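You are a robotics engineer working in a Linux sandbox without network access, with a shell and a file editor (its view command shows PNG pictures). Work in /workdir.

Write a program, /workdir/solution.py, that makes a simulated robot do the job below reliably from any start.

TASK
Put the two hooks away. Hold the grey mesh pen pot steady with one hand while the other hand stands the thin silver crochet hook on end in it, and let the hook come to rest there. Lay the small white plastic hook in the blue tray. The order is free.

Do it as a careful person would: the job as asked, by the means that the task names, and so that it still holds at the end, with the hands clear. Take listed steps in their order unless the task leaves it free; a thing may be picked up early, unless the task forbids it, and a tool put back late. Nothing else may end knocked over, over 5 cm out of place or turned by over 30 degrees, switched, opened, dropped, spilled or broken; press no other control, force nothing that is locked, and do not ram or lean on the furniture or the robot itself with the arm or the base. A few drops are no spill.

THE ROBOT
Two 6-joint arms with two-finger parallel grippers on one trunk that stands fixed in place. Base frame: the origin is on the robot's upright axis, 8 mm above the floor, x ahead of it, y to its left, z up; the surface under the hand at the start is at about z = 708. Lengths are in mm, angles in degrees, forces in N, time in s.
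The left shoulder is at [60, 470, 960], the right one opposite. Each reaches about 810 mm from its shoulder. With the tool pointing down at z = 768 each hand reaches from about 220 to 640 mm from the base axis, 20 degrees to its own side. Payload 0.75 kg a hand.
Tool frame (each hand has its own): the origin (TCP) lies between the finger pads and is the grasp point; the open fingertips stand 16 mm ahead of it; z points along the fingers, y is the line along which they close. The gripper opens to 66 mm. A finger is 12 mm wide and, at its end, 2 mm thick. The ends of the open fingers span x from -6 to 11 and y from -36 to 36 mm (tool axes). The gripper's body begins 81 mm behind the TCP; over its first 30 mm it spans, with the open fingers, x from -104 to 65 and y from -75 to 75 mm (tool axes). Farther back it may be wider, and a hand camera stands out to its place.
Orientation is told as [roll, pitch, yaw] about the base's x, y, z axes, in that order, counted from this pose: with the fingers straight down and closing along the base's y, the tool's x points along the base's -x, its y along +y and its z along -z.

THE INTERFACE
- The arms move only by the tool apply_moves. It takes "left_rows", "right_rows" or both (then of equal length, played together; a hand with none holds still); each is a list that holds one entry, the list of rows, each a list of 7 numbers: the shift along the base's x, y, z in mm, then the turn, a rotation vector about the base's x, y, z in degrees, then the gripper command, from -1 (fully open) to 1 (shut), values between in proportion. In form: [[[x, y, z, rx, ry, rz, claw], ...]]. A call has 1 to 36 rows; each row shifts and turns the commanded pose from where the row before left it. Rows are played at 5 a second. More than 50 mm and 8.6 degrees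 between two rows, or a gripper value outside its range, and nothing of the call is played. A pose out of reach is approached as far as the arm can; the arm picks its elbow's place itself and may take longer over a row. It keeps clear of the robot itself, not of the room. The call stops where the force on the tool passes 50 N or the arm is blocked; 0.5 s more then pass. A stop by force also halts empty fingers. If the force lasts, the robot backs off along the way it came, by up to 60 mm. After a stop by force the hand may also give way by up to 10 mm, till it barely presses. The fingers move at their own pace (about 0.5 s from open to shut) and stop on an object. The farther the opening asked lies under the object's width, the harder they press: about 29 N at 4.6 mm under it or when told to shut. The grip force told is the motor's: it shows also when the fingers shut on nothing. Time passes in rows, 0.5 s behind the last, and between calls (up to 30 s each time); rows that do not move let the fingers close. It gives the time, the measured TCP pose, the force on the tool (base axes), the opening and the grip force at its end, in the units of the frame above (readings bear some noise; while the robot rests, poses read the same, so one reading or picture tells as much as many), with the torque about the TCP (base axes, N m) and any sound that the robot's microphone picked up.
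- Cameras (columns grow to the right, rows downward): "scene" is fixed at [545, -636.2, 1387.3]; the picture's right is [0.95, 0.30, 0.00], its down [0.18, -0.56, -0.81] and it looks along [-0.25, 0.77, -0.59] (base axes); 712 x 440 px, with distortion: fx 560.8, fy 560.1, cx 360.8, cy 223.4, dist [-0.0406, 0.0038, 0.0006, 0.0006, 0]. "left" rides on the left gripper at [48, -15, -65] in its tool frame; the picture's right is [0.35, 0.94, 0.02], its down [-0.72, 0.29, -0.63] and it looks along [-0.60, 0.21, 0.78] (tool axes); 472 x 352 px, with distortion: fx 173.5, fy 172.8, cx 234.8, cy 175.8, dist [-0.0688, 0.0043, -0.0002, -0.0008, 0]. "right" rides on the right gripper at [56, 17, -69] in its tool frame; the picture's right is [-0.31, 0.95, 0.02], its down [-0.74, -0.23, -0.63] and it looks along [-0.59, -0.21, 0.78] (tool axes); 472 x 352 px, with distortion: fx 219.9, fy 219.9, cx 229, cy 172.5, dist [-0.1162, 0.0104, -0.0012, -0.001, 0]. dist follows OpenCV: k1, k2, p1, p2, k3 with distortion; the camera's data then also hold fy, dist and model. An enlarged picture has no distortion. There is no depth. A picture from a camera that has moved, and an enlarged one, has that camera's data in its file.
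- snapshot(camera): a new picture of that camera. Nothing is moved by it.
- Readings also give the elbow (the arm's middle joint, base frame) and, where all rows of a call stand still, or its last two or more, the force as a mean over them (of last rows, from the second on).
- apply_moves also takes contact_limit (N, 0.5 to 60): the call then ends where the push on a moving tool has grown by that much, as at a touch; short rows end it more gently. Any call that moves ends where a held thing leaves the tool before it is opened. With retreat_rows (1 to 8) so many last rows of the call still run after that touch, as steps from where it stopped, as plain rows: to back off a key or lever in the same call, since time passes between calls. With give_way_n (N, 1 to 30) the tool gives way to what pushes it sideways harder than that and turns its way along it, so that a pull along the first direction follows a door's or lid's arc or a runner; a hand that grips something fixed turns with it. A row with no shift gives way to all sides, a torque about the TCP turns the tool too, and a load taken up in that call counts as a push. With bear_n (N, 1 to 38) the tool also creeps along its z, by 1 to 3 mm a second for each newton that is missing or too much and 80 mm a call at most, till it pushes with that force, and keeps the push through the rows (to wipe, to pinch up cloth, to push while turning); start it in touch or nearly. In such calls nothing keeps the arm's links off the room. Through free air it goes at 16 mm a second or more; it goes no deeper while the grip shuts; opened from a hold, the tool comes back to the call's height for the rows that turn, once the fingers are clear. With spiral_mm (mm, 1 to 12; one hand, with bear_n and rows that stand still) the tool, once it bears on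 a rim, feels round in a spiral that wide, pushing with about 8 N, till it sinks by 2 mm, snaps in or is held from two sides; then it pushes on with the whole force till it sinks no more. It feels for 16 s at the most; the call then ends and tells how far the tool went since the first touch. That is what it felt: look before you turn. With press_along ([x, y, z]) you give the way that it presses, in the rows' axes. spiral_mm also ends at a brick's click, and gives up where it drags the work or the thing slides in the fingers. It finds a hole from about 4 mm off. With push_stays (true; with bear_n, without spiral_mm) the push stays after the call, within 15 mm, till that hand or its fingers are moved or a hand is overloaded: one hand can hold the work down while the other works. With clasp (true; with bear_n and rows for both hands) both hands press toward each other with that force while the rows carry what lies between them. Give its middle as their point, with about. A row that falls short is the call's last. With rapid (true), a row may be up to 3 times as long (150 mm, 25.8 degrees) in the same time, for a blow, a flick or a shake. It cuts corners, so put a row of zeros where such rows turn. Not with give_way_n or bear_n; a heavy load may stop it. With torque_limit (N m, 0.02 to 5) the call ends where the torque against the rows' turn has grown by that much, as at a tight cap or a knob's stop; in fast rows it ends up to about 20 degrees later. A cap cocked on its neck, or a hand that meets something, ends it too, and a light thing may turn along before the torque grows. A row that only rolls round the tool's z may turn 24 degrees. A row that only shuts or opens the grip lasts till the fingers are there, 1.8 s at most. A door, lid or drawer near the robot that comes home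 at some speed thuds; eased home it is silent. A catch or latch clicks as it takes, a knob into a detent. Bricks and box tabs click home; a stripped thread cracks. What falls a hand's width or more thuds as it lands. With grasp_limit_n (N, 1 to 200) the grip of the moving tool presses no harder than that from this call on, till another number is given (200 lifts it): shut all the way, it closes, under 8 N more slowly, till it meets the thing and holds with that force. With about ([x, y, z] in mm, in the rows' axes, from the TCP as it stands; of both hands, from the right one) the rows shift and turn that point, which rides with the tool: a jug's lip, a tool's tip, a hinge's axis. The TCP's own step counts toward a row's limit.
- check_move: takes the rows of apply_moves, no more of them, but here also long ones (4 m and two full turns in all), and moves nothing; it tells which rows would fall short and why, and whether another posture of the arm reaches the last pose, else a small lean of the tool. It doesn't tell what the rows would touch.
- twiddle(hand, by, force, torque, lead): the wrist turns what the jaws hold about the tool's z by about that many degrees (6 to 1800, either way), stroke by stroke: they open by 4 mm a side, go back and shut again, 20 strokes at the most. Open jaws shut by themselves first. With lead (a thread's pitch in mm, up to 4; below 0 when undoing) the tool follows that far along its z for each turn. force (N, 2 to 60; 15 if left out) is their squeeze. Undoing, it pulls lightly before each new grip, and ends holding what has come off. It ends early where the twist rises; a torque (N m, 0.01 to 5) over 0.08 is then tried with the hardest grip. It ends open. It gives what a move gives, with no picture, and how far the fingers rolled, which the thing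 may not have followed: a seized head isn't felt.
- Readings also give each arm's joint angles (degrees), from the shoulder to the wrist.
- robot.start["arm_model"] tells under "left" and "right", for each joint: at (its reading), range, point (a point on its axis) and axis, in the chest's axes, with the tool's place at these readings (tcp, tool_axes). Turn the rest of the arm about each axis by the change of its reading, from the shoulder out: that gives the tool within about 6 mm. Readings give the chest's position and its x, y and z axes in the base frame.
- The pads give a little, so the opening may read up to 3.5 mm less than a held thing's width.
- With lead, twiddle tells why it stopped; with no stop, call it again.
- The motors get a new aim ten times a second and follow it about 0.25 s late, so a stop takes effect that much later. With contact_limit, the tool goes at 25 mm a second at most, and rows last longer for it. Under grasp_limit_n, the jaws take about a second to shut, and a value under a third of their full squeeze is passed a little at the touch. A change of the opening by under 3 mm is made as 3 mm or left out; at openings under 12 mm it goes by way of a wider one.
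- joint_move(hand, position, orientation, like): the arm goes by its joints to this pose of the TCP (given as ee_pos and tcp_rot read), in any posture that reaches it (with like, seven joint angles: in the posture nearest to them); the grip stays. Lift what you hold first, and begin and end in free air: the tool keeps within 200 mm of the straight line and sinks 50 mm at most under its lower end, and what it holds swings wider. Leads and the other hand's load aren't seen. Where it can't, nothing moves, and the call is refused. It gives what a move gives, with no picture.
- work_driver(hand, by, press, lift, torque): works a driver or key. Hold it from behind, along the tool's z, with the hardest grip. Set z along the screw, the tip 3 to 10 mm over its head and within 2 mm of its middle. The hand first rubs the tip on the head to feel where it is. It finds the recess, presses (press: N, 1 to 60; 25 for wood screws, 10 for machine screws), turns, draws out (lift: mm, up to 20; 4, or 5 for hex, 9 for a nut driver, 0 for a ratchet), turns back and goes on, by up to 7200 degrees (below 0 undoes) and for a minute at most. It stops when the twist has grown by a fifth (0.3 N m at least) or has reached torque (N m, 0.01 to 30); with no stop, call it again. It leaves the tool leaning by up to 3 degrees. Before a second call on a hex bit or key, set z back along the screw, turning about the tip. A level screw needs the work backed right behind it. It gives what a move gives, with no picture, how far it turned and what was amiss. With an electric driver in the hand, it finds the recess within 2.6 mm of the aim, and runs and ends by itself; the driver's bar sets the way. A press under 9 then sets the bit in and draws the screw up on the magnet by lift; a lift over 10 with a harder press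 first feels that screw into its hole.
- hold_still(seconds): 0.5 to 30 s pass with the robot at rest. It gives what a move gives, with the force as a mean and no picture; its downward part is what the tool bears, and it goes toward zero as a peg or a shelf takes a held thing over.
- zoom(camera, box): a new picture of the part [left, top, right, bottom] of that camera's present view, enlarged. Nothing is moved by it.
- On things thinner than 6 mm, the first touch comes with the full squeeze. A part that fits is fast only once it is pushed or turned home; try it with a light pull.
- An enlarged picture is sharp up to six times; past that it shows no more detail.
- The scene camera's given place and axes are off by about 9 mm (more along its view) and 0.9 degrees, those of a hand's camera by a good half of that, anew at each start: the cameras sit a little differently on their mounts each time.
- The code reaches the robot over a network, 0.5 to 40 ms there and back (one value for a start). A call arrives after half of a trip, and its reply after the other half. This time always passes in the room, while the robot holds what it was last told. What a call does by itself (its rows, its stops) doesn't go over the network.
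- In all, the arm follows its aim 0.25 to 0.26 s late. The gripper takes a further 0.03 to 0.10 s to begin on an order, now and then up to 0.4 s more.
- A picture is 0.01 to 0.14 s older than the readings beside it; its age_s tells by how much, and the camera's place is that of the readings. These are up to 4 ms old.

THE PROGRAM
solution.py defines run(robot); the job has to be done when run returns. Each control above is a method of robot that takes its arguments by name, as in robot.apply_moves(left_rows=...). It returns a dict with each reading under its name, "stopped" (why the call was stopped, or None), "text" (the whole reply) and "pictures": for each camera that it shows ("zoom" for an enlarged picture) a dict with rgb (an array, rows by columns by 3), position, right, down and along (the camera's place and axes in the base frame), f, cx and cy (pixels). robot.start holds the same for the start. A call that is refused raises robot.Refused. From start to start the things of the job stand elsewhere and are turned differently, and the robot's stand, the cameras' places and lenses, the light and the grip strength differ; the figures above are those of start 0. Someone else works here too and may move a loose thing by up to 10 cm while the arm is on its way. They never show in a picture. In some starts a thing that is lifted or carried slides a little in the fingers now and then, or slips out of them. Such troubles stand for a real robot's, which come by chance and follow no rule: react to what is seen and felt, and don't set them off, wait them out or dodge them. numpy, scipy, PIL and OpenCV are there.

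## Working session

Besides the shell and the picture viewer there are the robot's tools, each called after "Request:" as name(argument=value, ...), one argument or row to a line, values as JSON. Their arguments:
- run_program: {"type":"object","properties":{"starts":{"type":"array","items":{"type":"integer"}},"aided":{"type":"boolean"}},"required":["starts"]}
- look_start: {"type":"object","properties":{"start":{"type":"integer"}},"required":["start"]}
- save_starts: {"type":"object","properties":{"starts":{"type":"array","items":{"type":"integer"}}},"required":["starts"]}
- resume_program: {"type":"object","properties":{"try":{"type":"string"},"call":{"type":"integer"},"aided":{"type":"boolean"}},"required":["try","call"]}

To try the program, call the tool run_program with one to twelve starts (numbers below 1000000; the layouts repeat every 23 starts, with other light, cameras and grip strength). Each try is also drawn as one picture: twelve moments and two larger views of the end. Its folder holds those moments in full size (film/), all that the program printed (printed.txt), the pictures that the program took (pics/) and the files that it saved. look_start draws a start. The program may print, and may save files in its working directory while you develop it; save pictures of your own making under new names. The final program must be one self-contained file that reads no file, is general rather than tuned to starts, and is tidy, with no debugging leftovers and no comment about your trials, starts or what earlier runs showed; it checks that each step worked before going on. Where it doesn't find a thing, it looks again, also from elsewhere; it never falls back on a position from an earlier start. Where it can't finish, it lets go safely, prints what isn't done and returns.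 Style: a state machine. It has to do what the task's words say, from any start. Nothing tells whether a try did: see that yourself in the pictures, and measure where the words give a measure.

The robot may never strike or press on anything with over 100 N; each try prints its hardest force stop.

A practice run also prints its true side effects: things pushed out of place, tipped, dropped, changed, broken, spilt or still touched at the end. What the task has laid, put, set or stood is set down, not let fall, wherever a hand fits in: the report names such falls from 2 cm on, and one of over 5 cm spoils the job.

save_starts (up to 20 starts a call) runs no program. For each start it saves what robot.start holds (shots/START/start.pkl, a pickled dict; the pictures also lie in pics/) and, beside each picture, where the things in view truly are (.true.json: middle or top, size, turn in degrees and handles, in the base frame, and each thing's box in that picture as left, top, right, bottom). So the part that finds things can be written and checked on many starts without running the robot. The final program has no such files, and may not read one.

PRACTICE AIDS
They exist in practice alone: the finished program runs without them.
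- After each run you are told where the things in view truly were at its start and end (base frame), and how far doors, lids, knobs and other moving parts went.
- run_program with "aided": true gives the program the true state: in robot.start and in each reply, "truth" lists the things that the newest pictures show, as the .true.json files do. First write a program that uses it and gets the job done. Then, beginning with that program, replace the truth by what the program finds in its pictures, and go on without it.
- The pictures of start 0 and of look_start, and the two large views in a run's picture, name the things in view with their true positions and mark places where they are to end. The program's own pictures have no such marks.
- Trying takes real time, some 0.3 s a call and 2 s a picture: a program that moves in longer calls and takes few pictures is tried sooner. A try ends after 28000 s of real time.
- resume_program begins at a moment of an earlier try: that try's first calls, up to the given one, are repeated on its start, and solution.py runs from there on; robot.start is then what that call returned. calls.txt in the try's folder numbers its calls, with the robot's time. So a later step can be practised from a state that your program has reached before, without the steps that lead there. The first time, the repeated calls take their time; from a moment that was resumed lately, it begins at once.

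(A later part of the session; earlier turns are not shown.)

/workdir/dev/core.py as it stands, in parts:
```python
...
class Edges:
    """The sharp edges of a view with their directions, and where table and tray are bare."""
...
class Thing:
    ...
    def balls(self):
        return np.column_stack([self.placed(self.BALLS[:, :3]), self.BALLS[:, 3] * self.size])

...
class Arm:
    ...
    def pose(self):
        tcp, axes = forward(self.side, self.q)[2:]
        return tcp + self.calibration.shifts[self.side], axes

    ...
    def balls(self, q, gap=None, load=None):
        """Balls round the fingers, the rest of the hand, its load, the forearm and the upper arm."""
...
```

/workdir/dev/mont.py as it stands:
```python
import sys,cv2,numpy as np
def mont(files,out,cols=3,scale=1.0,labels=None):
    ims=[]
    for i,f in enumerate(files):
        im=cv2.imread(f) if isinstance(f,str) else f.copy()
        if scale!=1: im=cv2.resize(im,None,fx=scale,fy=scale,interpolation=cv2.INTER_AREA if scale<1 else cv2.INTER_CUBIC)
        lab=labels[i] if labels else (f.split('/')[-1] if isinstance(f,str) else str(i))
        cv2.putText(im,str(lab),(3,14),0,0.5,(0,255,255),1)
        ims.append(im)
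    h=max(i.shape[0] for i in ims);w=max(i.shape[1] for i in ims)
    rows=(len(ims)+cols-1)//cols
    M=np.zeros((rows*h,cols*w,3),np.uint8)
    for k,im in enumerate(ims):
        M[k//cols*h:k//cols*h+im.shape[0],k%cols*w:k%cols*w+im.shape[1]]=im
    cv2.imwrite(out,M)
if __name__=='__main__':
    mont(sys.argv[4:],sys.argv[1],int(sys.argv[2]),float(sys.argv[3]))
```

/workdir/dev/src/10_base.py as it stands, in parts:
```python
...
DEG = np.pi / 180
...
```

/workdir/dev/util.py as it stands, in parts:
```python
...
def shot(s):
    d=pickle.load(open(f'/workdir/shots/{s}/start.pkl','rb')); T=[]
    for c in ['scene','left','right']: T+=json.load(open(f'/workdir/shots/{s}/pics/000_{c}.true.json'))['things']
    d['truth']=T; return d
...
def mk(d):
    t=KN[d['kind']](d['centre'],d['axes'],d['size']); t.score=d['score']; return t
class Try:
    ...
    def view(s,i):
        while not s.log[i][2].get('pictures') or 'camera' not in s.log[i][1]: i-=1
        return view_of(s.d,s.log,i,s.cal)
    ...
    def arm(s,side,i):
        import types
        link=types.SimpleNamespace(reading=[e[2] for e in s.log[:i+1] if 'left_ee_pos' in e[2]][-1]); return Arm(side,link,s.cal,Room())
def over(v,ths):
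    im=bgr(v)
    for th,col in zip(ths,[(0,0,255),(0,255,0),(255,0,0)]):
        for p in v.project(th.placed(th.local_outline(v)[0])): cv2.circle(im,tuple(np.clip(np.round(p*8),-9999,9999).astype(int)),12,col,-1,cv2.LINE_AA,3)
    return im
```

```bash
cd /workdir && python3 - <<'EOF'
import sys; sys.path.insert(0,'/workdir/dev')
from util import *
for name,rng,side in(('012_start2',range(124,135),'left'),('012_start4',range(126,135),'left'),('012_start2',range(164,167),'right')):
    r=Try(name)
    for i in rng:
        n,k,x=r.log[i]
        if side+'_rows' in k:
            R=np.array(k[side+'_rows'][0]); print(i,x['time'],len(R),R.sum(0)[:6],x[side+'_ee_pos'],x[side+'_force'],x[side+'_finger_gap'],x.get(side+'_joint angles'))
print(r.log[165][2]['left_joint angles'],r.log[165][2]['left_ee_pos'])
EOF
```

```text
124 208.0 1 [-0.3  0.1 -2.5  0.   0.   0. ] [437.0, 412.2, 832.4] [3.3, -0.9, 7.5] 26.1 [1.4, 18.3, 0.0, 113.5, 18.9, 48.6, -104.4]
125 208.8 1 [-0.1  0.  -2.5  0.   0.   0. ] [437.3, 412.4, 832.3] [4.1, 0.4, 13.3] 26.6 [1.3, 18.3, 0.0, 113.6, 19.1, 48.4, -104.5]
126 209.5 1 [-0.2 -0.  -2.5  0.   0.   0. ] [437.7, 412.4, 832.1] [4.1, 2.5, 20.3] 27.2 [1.2, 18.3, 0.0, 113.6, 19.3, 48.2, -104.6]
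127 210.3 1 [0. 0. 3. 0. 0. 0.] [437.7, 412.4, 832.1] [1.7, 1.5, 14.6] 27.2 [1.2, 18.3, 0.0, 113.7, 19.3, 48.2, -104.6]
128 211.4 2 [0. 0. 0. 0. 0. 0.] [435.7, 412.2, 832.1] [-1.7, 0.5, 13.9] 4.2 [1.2, 18.1, 0.0, 113.9, 19.4, 48.4, -104.5]
129 213.0 5 [ 6.3  1.  46.2  0.3 -1.8  0.1] [436.1, 413.0, 860.7] [-1.3, 0.2, -9.0] 4.4 [1.3, 14.8, 0.0, 112.2, 17.7, 53.4, -102.4]
130 221.0 34 [ -60.2 -499.9  191.4   47.6  -62.2  -78.3] [394.7, -78.4, 1051.8] [-5.5, 34.2, -6.0] 5.0 [75.2, 47.4, 0.0, 45.0, -74.0, 73.4, -82.2]
131 222.3 2 [-9.5 -2.9 25.6 -3.3 -2.2 -1.9] [379.7, -91.4, 1053.7] [0.5, -1.2, -0.3] 0.0 [76.9, 47.4, 0.0, 45.4, -75.4, 72.2, -80.4]
132 223.4 2 [0. 0. 0. 0. 0. 0.] [379.7, -91.4, 1053.7] [0.0, -0.1, 0.0] 18.0 [76.9, 47.4, 0.0, 45.4, -75.4, 72.2, -80.5]
133 229.6 27 [-174.3  436.6  -36.5  -75.5   59.5  106.2] [206.2, 344.6, 1032.1] [6.9, -7.0, 3.1] 18.0 [43.0, -32.0, 0.0, 124.7, -2.4, 86.9, 4.2]
134 230.7 2 [0. 0. 0. 0. 0. 0.] [205.6, 345.3, 1031.9] [5.8, -5.6, 1.8] 65.6 [43.0, -32.0, 0.0, 124.8, -2.3, 87.1, 4.5]
126 198.2 1 [ 0.6 -0.1 -2.5  0.   0.   0. ] [358.3, 480.2, 745.4] [-15.7, -0.5, 22.3] 24.6 [-16.4, 22.2, 0.0, 142.3, 82.8, 22.1, 58.8]
127 198.9 1 [ 0.5 -0.3 -2.5  0.   0.   0. ] [358.8, 480.8, 745.1] [-24.4, -1.5, 32.8] 23.7 [-16.5, 22.3, 0.0, 142.3, 83.5, 22.1, 57.9]
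128 199.7 1 [0. 0. 3. 0. 0. 0.] [358.6, 480.5, 745.1] [-20.4, -2.0, 26.1] 24.3 [-16.5, 22.3, 0.0, 142.3, 83.4, 22.1, 58.1]
129 200.8 2 [0. 0. 0. 0. 0. 0.] [360.9, 481.9, 744.7] [-9.1, -1.1, 11.4] 3.0 [-16.5, 22.5, 0.0, 141.8, 83.0, 22.0, 58.7]
130 202.3 5 [-0.1  2.6 39.3  0.9 -0.  -0.3] [358.5, 482.9, 773.1] [8.3, 3.0, -11.5] 3.0 [-16.2, 15.5, 0.0, 142.0, 63.9, 23.3, 78.9]
131 205.6 36 [  30.8 -306.1  468.9  -29.2 -141.7 -112.4] [389.2, 449.4, 848.8] [-1.9, -0.2, -0.4] 0.0 [-11.7, 4.9, 0.0, 135.1, 46.8, 36.7, 86.2]
132 207.0 2 [0. 0. 0. 0. 0. 0.] [389.1, 449.5, 848.7] [-1.4, -0.5, 0.8] 18.0 [-11.7, 4.9, 0.0, 135.1, 46.8, 36.7, 86.2]
133 214.5 34 [-197.5 -115.1  113.8   32.5  -33.2 -183.6] [192.6, 337.8, 959.3] [3.1, -1.8, -9.2] 18.0 [49.3, -26.4, 0.0, 135.4, -4.2, 75.9, -2.3]
134 215.8 2 [0. 0. 0. 0. 0. 0.] [192.5, 337.8, 959.3] [1.6, -2.7, -8.7] 66.0 [49.3, -26.4, 0.0, 135.4, -4.3, 76.0, -2.8]
165 281.4 24 [218.9 266.1 -59.4  -3.4 -19.6 119.4] [387.7, -134.8, 1057.8] [12.4, 10.7, 10.4] 65.6 [46.7, 16.7, 0.0, 68.4, -2.4, 87.3, -96.0]
166 285.7 18 [-206.9 -185.7  -39.4    4.2   14.   -90.1] [176.8, -322.4, 1025.7] [6.1, 7.5, 8.3] 65.6 [49.6, -33.3, 0.0, 126.8, 1.9, 85.5, -2.4]
[49.2, 47.2, 0.0, 50.5, 33.8, 58.8, -64.7] [407.1, -77.5, 925.5]
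```

```bash
cd /workdir && ls runs/012_start2/film runs/012_start5/film | head -40; python3 - <<'EOF'
import sys; sys.path.insert(0,'/workdir/dev')
from util import *
names=['f%d'%i for i in range(10)]+['b%d'%i for i in range(9)]+['cam']+['fo%d'%i for i in range(6)]+['up%d'%i for i in range(6)]
for name,i in(('012_start2',130),('012_start2',131),('012_start2',165),('012_start3',126),('012_start3',127),('012_start5',128),('012_start5',129),('012_start5',132),('012_start5',135)):
    r=Try(name); L,R=r.arm('left',i),r.arm('right',i); a,b=L.balls(L.q),R.balls(R.q)
    D=np.linalg.norm(a[:,None,:3]-b[None,:,:3],axis=-1)-a[:,None,3]-b[None,:,3]; o=np.argsort(D.ravel())[:3]
    print(name,i,[(names[k//32],names[k%32],int(D.ravel()[k])) for k in o],L.q/DEG,R.q/DEG,L.pose[0],R.pose[0])
EOF
```

```text
runs/012_start2/film:
00_0s.png
01_45s.png
02_114s.png
03_160s.png
04_254s.png
05_377s.png
06_586s.png
07_796s.png
08_960s.png
09_1118s.png
10_1299s.png
11_1414s.png

runs/012_start5/film:
00_0s.png
01_15s.png
02_27s.png
03_50s.png
04_70s.png
05_96s.png
06_104s.png
07_132s.png
08_158s.png
09_190s.png
10_218s.png
11_255s.png
012_start2 130 [('f0', 'b0', 1), ('f1', 'b0', 2), ('f5', 'b0', 4)] [-75.3  47.5  45.2  72.1  74.6  82.1] [40.8 27.3 76.8 -0.1 75.9 25.7] [ 398.6  -68.7 1043.7] [ 420.7 -149.5  926.3]
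012_start2 131 [('f5', 'b0', 3), ('f0', 'b0', 3), ('f1', 'b0', 8)] [-77.   47.5  45.7  73.5  73.4  80.3] [41.1 27.2 77.  -0.3 75.8 25.8] [ 383.9  -81.6 1045.6] [ 419.6 -148.7  926.2]
012_start2 165 [('b4', 'f8', -7), ('b4', 'f7', -6), ('b4', 'f6', 0)] [-49.3  47.4  50.7 -35.8  60.   64.7] [ 46.9  16.6  68.7  -5.1  88.5 -93.8] [405.7 -72.5 925.6] [ 386.  -138.2 1057.4]
012_start3 126 [('f2', 'fo1', 19), ('f1', 'fo1', 19), ('f6', 'fo1', 19)] [-80.4  42.8  40.3  61.2  60.  -46.4] [43.2 32.6 67.4 -0.2 89.7 -1.7] [ 317.  -152.4 1108.5] [ 403.9 -150.1  933.8]
012_start3 127 [('f1', 'fo1', 19), ('f2', 'fo1', 19), ('f6', 'fo1', 19)] [-80.4  42.8  40.   61.2  60.1 -46.3] [43.2 32.6 67.4 -0.2 89.7 -1.7] [ 317.2 -152.6 1109.3] [ 403.9 -150.1  933.8]
012_start5 128 [('f0', 'fo1', 18), ('f5', 'fo1', 18), ('f5', 'fo2', 21)] [-82.3  26.7  65.7  68.8  58.6 -85.9] [50.3 46.7 51.8  0.6 91.7  5.1] [ 289.3  -85.8 1121.7] [392.3 -65.7 880.4]
012_start5 129 [('f5', 'fo1', 18), ('f0', 'fo1', 18), ('f5', 'fo2', 22)] [-82.3  26.8  65.6  68.8  58.7 -85.9] [50.3 46.7 51.8  0.6 91.7  5.1] [ 289.3  -85.7 1121.7] [392.3 -65.7 880.4]
012_start5 132 [('f5', 'fo1', 18), ('f0', 'fo1', 18), ('f5', 'fo2', 22)] [-82.3  26.8  65.6  68.8  58.7 -85.9] [50.3 46.7 51.8  0.6 91.7  5.1] [ 289.3  -85.7 1121.7] [392.3 -65.7 880.4]
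012_start5 135 [('f5', 'fo1', 18), ('f0', 'fo1', 18), ('f5', 'fo2', 22)] [-82.3  26.8  65.6  68.8  58.7 -85.9] [50.3 46.7 51.8  0.6 91.7  5.1] [ 289.3  -85.7 1121.7] [392.3 -65.7 880.4]
```

```bash
cd /workdir && for s in 0 3 4 17; do echo "== $s"; grep -E "close_on|touch_down|!! (pick|lay|hold|stand|surv|cho)|reach_for left Cro|last_look|peek" runs/012_start$s/out.txt | sed -e 's/ up\[0. 0. 1.\]//; s/  */ /g' | cut -c1-165 | head -${N:-19}; done
```

```text
== 0
[72] !! last_look left WhiteHook -> Setback the white hook is no longer under the hand
[72] !! pick_white_hook -> Setback the white hook is no longer under the hand
[90] last_look left WhiteHook -> <white hook [567.1 247.2 725. ] yaw51 s100.4 sc0.87 err [-2.9 3.2 2. ]> 
[94] close_on 20 -> None gap 3.3 at [553.3 230.2 738.7]
[106] touch_down True off [ 1.3 -0.8 1.6] steps [ 2.3 2.8 2.2 2.8 1.1 -0. -0. ] F [6.2 5.6 6. 6. 5.3 7.7 7.5 4.8]
[122] last_look right Pot -> <pen pot [294.3 -63.3 759.9] yaw0 s99.8 sc0.65 err [-3.7 2.7 1.9]> 
[129] close_on 7 -> None gap 4.8 at [ 281.9 -101.6 809.7]
[132] !! reach_for left CrochetHook 35 -> Setback the crochet hook is not where it was seen
[132] !! pick_crochet_hook -> Setback the crochet hook is not where it was seen
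[147] last_look right Pot -> <pen pot [292.6 -64.4 759.8] yaw0 s99.6 sc0.65 err [-3.4 2.6 1.8]> 
[151] close_on 7 -> None gap 5.5 at [277.7 -99.6 810.4]
[157] last_look left CrochetHook -> <crochet hook [618.8 143.5 712.3] yaw26 s99.6 sc0.75 err [-3.2 2.5 2.3]> 
[160] reach_for left CrochetHook 35 -> <pose [570.5 124.4 728.3] z[ 0.5 -0. -0.9] gap26 cost11.9> q[-38.7 56.8 62.7 24.7 40.5 -83.6]
[168] touch_down True off [ 0.3 -2. 1.3] steps [12. 2.9 1.8 2.3 1.3 0.5 0.1 -0. ] F [ 7.2 7.5 6. 6.3 7.5 12.8 9.9 6.7]
[169] !! close_on <crochet hook [618.8 143.5 712.3] yaw26 s99.6 sc0.75 err [-5.2 4.5 2.3]> 200 -> Setback the crochet hook is not in the fingers
[169] !! pick_crochet_hook -> Setback the crochet hook is not in the fingers
[195] last_look right Pot -> <pen pot [289.4 -59.4 759.9] yaw0 s99.9 sc0.64 err [-3.6 2.6 1.9]> 
[199] close_on 7 -> None gap 5.2 at [275.4 -96.7 809.8]
[202] !! reach_for left CrochetHook 35 -> Setback the crochet hook is not where it was seen
== 3
[72] last_look left WhiteHook -> <white hook [332.5 155.1 836.3] yaw132 s113.2 sc0.67 err [-4.5 -1.9 1.3]> 
[76] close_on 20 -> None gap 3.7 at [351.1 143.8 848.3]
[88] touch_down True off [ 0.7 -1. 1.4] steps [ 2. 2.7 2.4 1. 1.1 -0.2 -0. ] F [ 5.2 5.1 5.2 6.1 6.3 8.2 11.1 8. ]
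[103] last_look right Pot -> <pen pot [ 369.2 -122.6 874.4] yaw0 s110.2 sc0.65 err [ 0.2 -2.6 1.4]> 
[107] close_on 7 -> None gap 4.1 at [ 403.7 -149.9 934.2]
[113] last_look left CrochetHook -> <crochet hook [345.5 375.8 821.9] yaw58 s110.2 sc0.76 err [-4.5 -0.2 0.9]> 
[115] reach_for left CrochetHook 35 -> <pose [311.4 320.9 836.1] z[ 0.1 0.2 -1. ] gap26 cost1.1> q[-40.8 3.3 130.2 20.4 50.7 67.7]
[123] touch_down True off [ 0.3 -0.6 -1.3] steps [14.4 1.9 2.9 2.6 2.2 0.9 0.1 -0. ] F [ 6.8 7.4 6.7 6.8 6.4 13.9 20.8 16.5]
[124] close_on 200 -> None gap 4.1 at [311.4 320.9 834.9]
[133] peek above rod err [-0.9 -2. 1.6] [941.0, 1080.0] pot [373.0, -122.0, 873.0] 6.0 0 gap 4.1
[146] touch_down True off [ 0.2 -0.1 -1.6] steps [4.8 4.1 5. 3. 2. 3.4 2.2 1.5 2.8 0.6 0.1 0.1] F [4.5 4.5 3.8 2.3 2.3 3. 2.6 3.4 2. 3.2 3.2 4.2 3.5]
== 4
[71] last_look left WhiteHook -> <white hook [298.7 427.7 739.5] yaw151 s88.9 sc0.89 err [ 2.7 0.7 -0.5]> 
[75] close_on 20 -> None gap 2.7 at [313.6 416.4 751.6]
[94] touch_down True off [2.3 0.3 3.3] steps [2.7 2.8 1.7 3. 2.5 2. 2.4 2.5 0.4 0.7 0.1] F [5.9 5.5 5.7 4. 5.6 4.3 5.1 5.7 6.9 8.3 9.9 6.6]
[109] last_look right Pot -> <pen pot [411.5 38.4 770.6] yaw0 s88.9 sc0.72 err [ 0.5 -3.6 -0.4]> 
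[114] close_on 7 -> None gap 2.7 at [434.9 13.7 819.1]
[120] last_look left CrochetHook -> <crochet hook [402.8 482.7 728.3] yaw159 s88.9 sc0.71 err [ 3.8 1.7 -0.7]> 
[122] reach_for left CrochetHook 35 -> <pose [358.5 501.3 741.1] z[ 0.3 -0.2 -0.9] gap26 cost10.1> q[ 17.5 16.7 142.4 -75.2 20.7 -71.3]
[128] touch_down True off [-1.3 1.3 2.1] steps [15.7 3. 2.3 0.5 0.3 -0. ] F [ 6.8 8. 11.2 22.3 32.8 26.1]
[129] close_on 200 -> None gap 3.0 at [359.6 504. 742.9]
[131] !! stand_crochet_hook -> Setback the left arm stopped in row 8 (left hand): the held thing left the tool; the commanded pose is now the measured one
[164] last_look right Pot -> <pen pot [412.3 37.4 771.1] yaw0 s89.8 sc0.80 err [ 2.3 -1.6 0.1]> 
[171] close_on 7 -> None gap 3.3 at [395.4 3. 815.7]
[178] last_look left CrochetHook -> <crochet hook [412.4 460.1 728.4] yaw152 s89.8 sc0.68 err [ 3.4 1.1 -0.6]> 
[180] reach_for left CrochetHook 35 -> <pose [370.3 484.5 741.1] z[ 0.3 -0.3 -0.9] gap26 cost7.9> q[ 14.4 18.1 139.3 -68.4 22.6 -74.3]
[186] touch_down True off [-1.6 0.7 2. ] steps [16.6 2.2 2. 0.3 0.5 0.1] F [ 7.9 7.5 12.3 22. 30.5 22.4]
[187] close_on 200 -> None gap 3.0 at [371.3 485.6 742.8]
[195] peek above rod err [ 3.4 -1.8 2.5] [832.0, 946.0] pot [407.0, 35.0, 771.0] -28.0 0 gap 3.3
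[206] touch_down True off [ 1.7 -1.2 1.9] steps [ 2.8 2. 2.9 2.5 1.7 3.2 3. 0.6 0.3 -0. ] F [ 7.4 7.4 7.3 7.3 7.7 6.5 7.4 7.8 8.7 10.3 6.6]
== 17
[91] last_look left WhiteHook -> <white hook [269.2 361.4 818. ] yaw98 s104.9 sc0.81 err [ 4.2 -1.6 1. ]> 
[95] close_on 20 -> None gap 3.2 at [276.7 340.5 830.5]
[107] touch_down True off [ 2.3 -0.2 0.9] steps [ 2.4 2.2 2. 1.7 -0. -0. 0.1] F [ 4. 6. 4.7 5.4 7.2 10.8 14.1 11.9]
[152] last_look right Pot -> <pen pot [362.4 43. 853.2] yaw0 s101.8 sc0.64 err [-0.6 -3. 1.2]> 
[156] close_on 7 -> None gap 3.2 at [338. 9.6 901.9]
[162] last_look left CrochetHook -> <crochet hook [391.8 438.8 804.7] yaw24 s101.8 sc0.76 err [4.8 0.8 0.7]> 
[164] reach_for left CrochetHook 35 -> <pose [337.6 414.7 818.9] z[ 0.3 0.1 -1. ] gap26 cost2.3> q[-19. -2.2 140.8 21.1 31.2 120.1]
[173] touch_down True off [ 1. 0.2 -0.8] steps [13.8 2.9 2.1 2.2 2.7 1.5 0.1 -0.2 0.1] F [ 6.9 6.7 7.2 7.4 7.2 13. 23.3 33.7 21.9]
[174] close_on 200 -> None gap 4.0 at [338.3 417.3 818.2]
[182] peek above rod err [ 2.6 -6.1 8. ] [913.0, 1044.0] pot [360.0, 44.0, 853.0] 149.0 0 gap 4.0
[190] touch_down True off [-1.5 -1.1 6.8] steps [4.7 2.8 2.6 1.2 0.2 0.4 0.1] F [4.3 4.1 3.6 4.3 5. 7.7 7.6 7.5]
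```

```bash
cd /workdir && python3 - <<'EOF'
import sys; sys.path.insert(0,'/workdir/dev')
from util import *
st=shot(0); m=st['arm_model']['left']
print({k:(v if k!='joints' else [(j['at'],j['range']) for j in v]) for k,v in m.items()} if isinstance(m,dict) else m)
r=Try('012_start0')
ims=[];labs=[]
for i,t,k in r.notes:
    res=k.get('result')
    if t=='examine' and res['kind']=='CrochetHook' and k['args'][0]=='left' and i<330:
        ims.append(over(r.view(i),[mk(res)])); labs.append(f'{i} {res["score"]:.2f} d{np.linalg.norm(r.view(i).position-res["centre"]):.0f}')
        if len(ims)==1: ims.append(cv2.cvtColor((Edges(r.view(i)).marked*255).astype(np.uint8),8)); labs.append('marked')
print(labs); mont(ims[:6],'tmp/a.png',3,0.85,labs)
print([l for l in r.log[160][2]['text'].split('\n') if 'allow' in l])
EOF
```

```text
{'at': [39.44, 3.08, 0.0, 90.39, 0.04, 87.24, 39.44], 'range': [[-175.0, 175.0], [-104.0, 70.0], [0.0, 0.0], [2.0, 178.0], [-175.0, 175.0], [-105.0, 126.0], [-175.0, 175.0]], 'point': [[60.0, 470.0, -48.0], [60.0, 470.0, 0.0], [60.0, 470.0, 0.0], [118.4, 422.0, 296.4], [272.5, 295.1, 284.3], [349.6, 231.7, 278.2], [348.6, 232.5, 173.5]], 'axis': [[0.0, 0.0, -1.0], [0.6353, 0.7722, 0.0], [0.0, 0.0, 0.0], [0.6353, 0.7722, 0.0], [-0.7708, 0.6342, 0.0604], [0.6353, 0.7723, -0.0006], [0.0099, -0.0073, 0.9999]], 'slides': [False, False, False, False, False, False, False], 'tcp': [347.7, 233.2, 78.5], 'tool_axes': [[-1.0, -0.0007, 0.0091], [-0.0006, 1.0, 0.0073], [-0.0091, 0.0073, -0.9999]]}
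['132 0.43 d221', 'marked', '154 0.46 d220', '202 0.43 d225', '222 0.35 d611', '233 0.44 d422', '234 0.39 d340', '260 0.00 d437', '266 0.33 d373', '267 0.30 d404', '268 0.30 d424', '273 0.32 d410', '282 0.24 d475', '301 0.23 d227', '320 0.12 d647']
["left joints allow a turn about the tool's z of: [260.0, -80.0]"]
```

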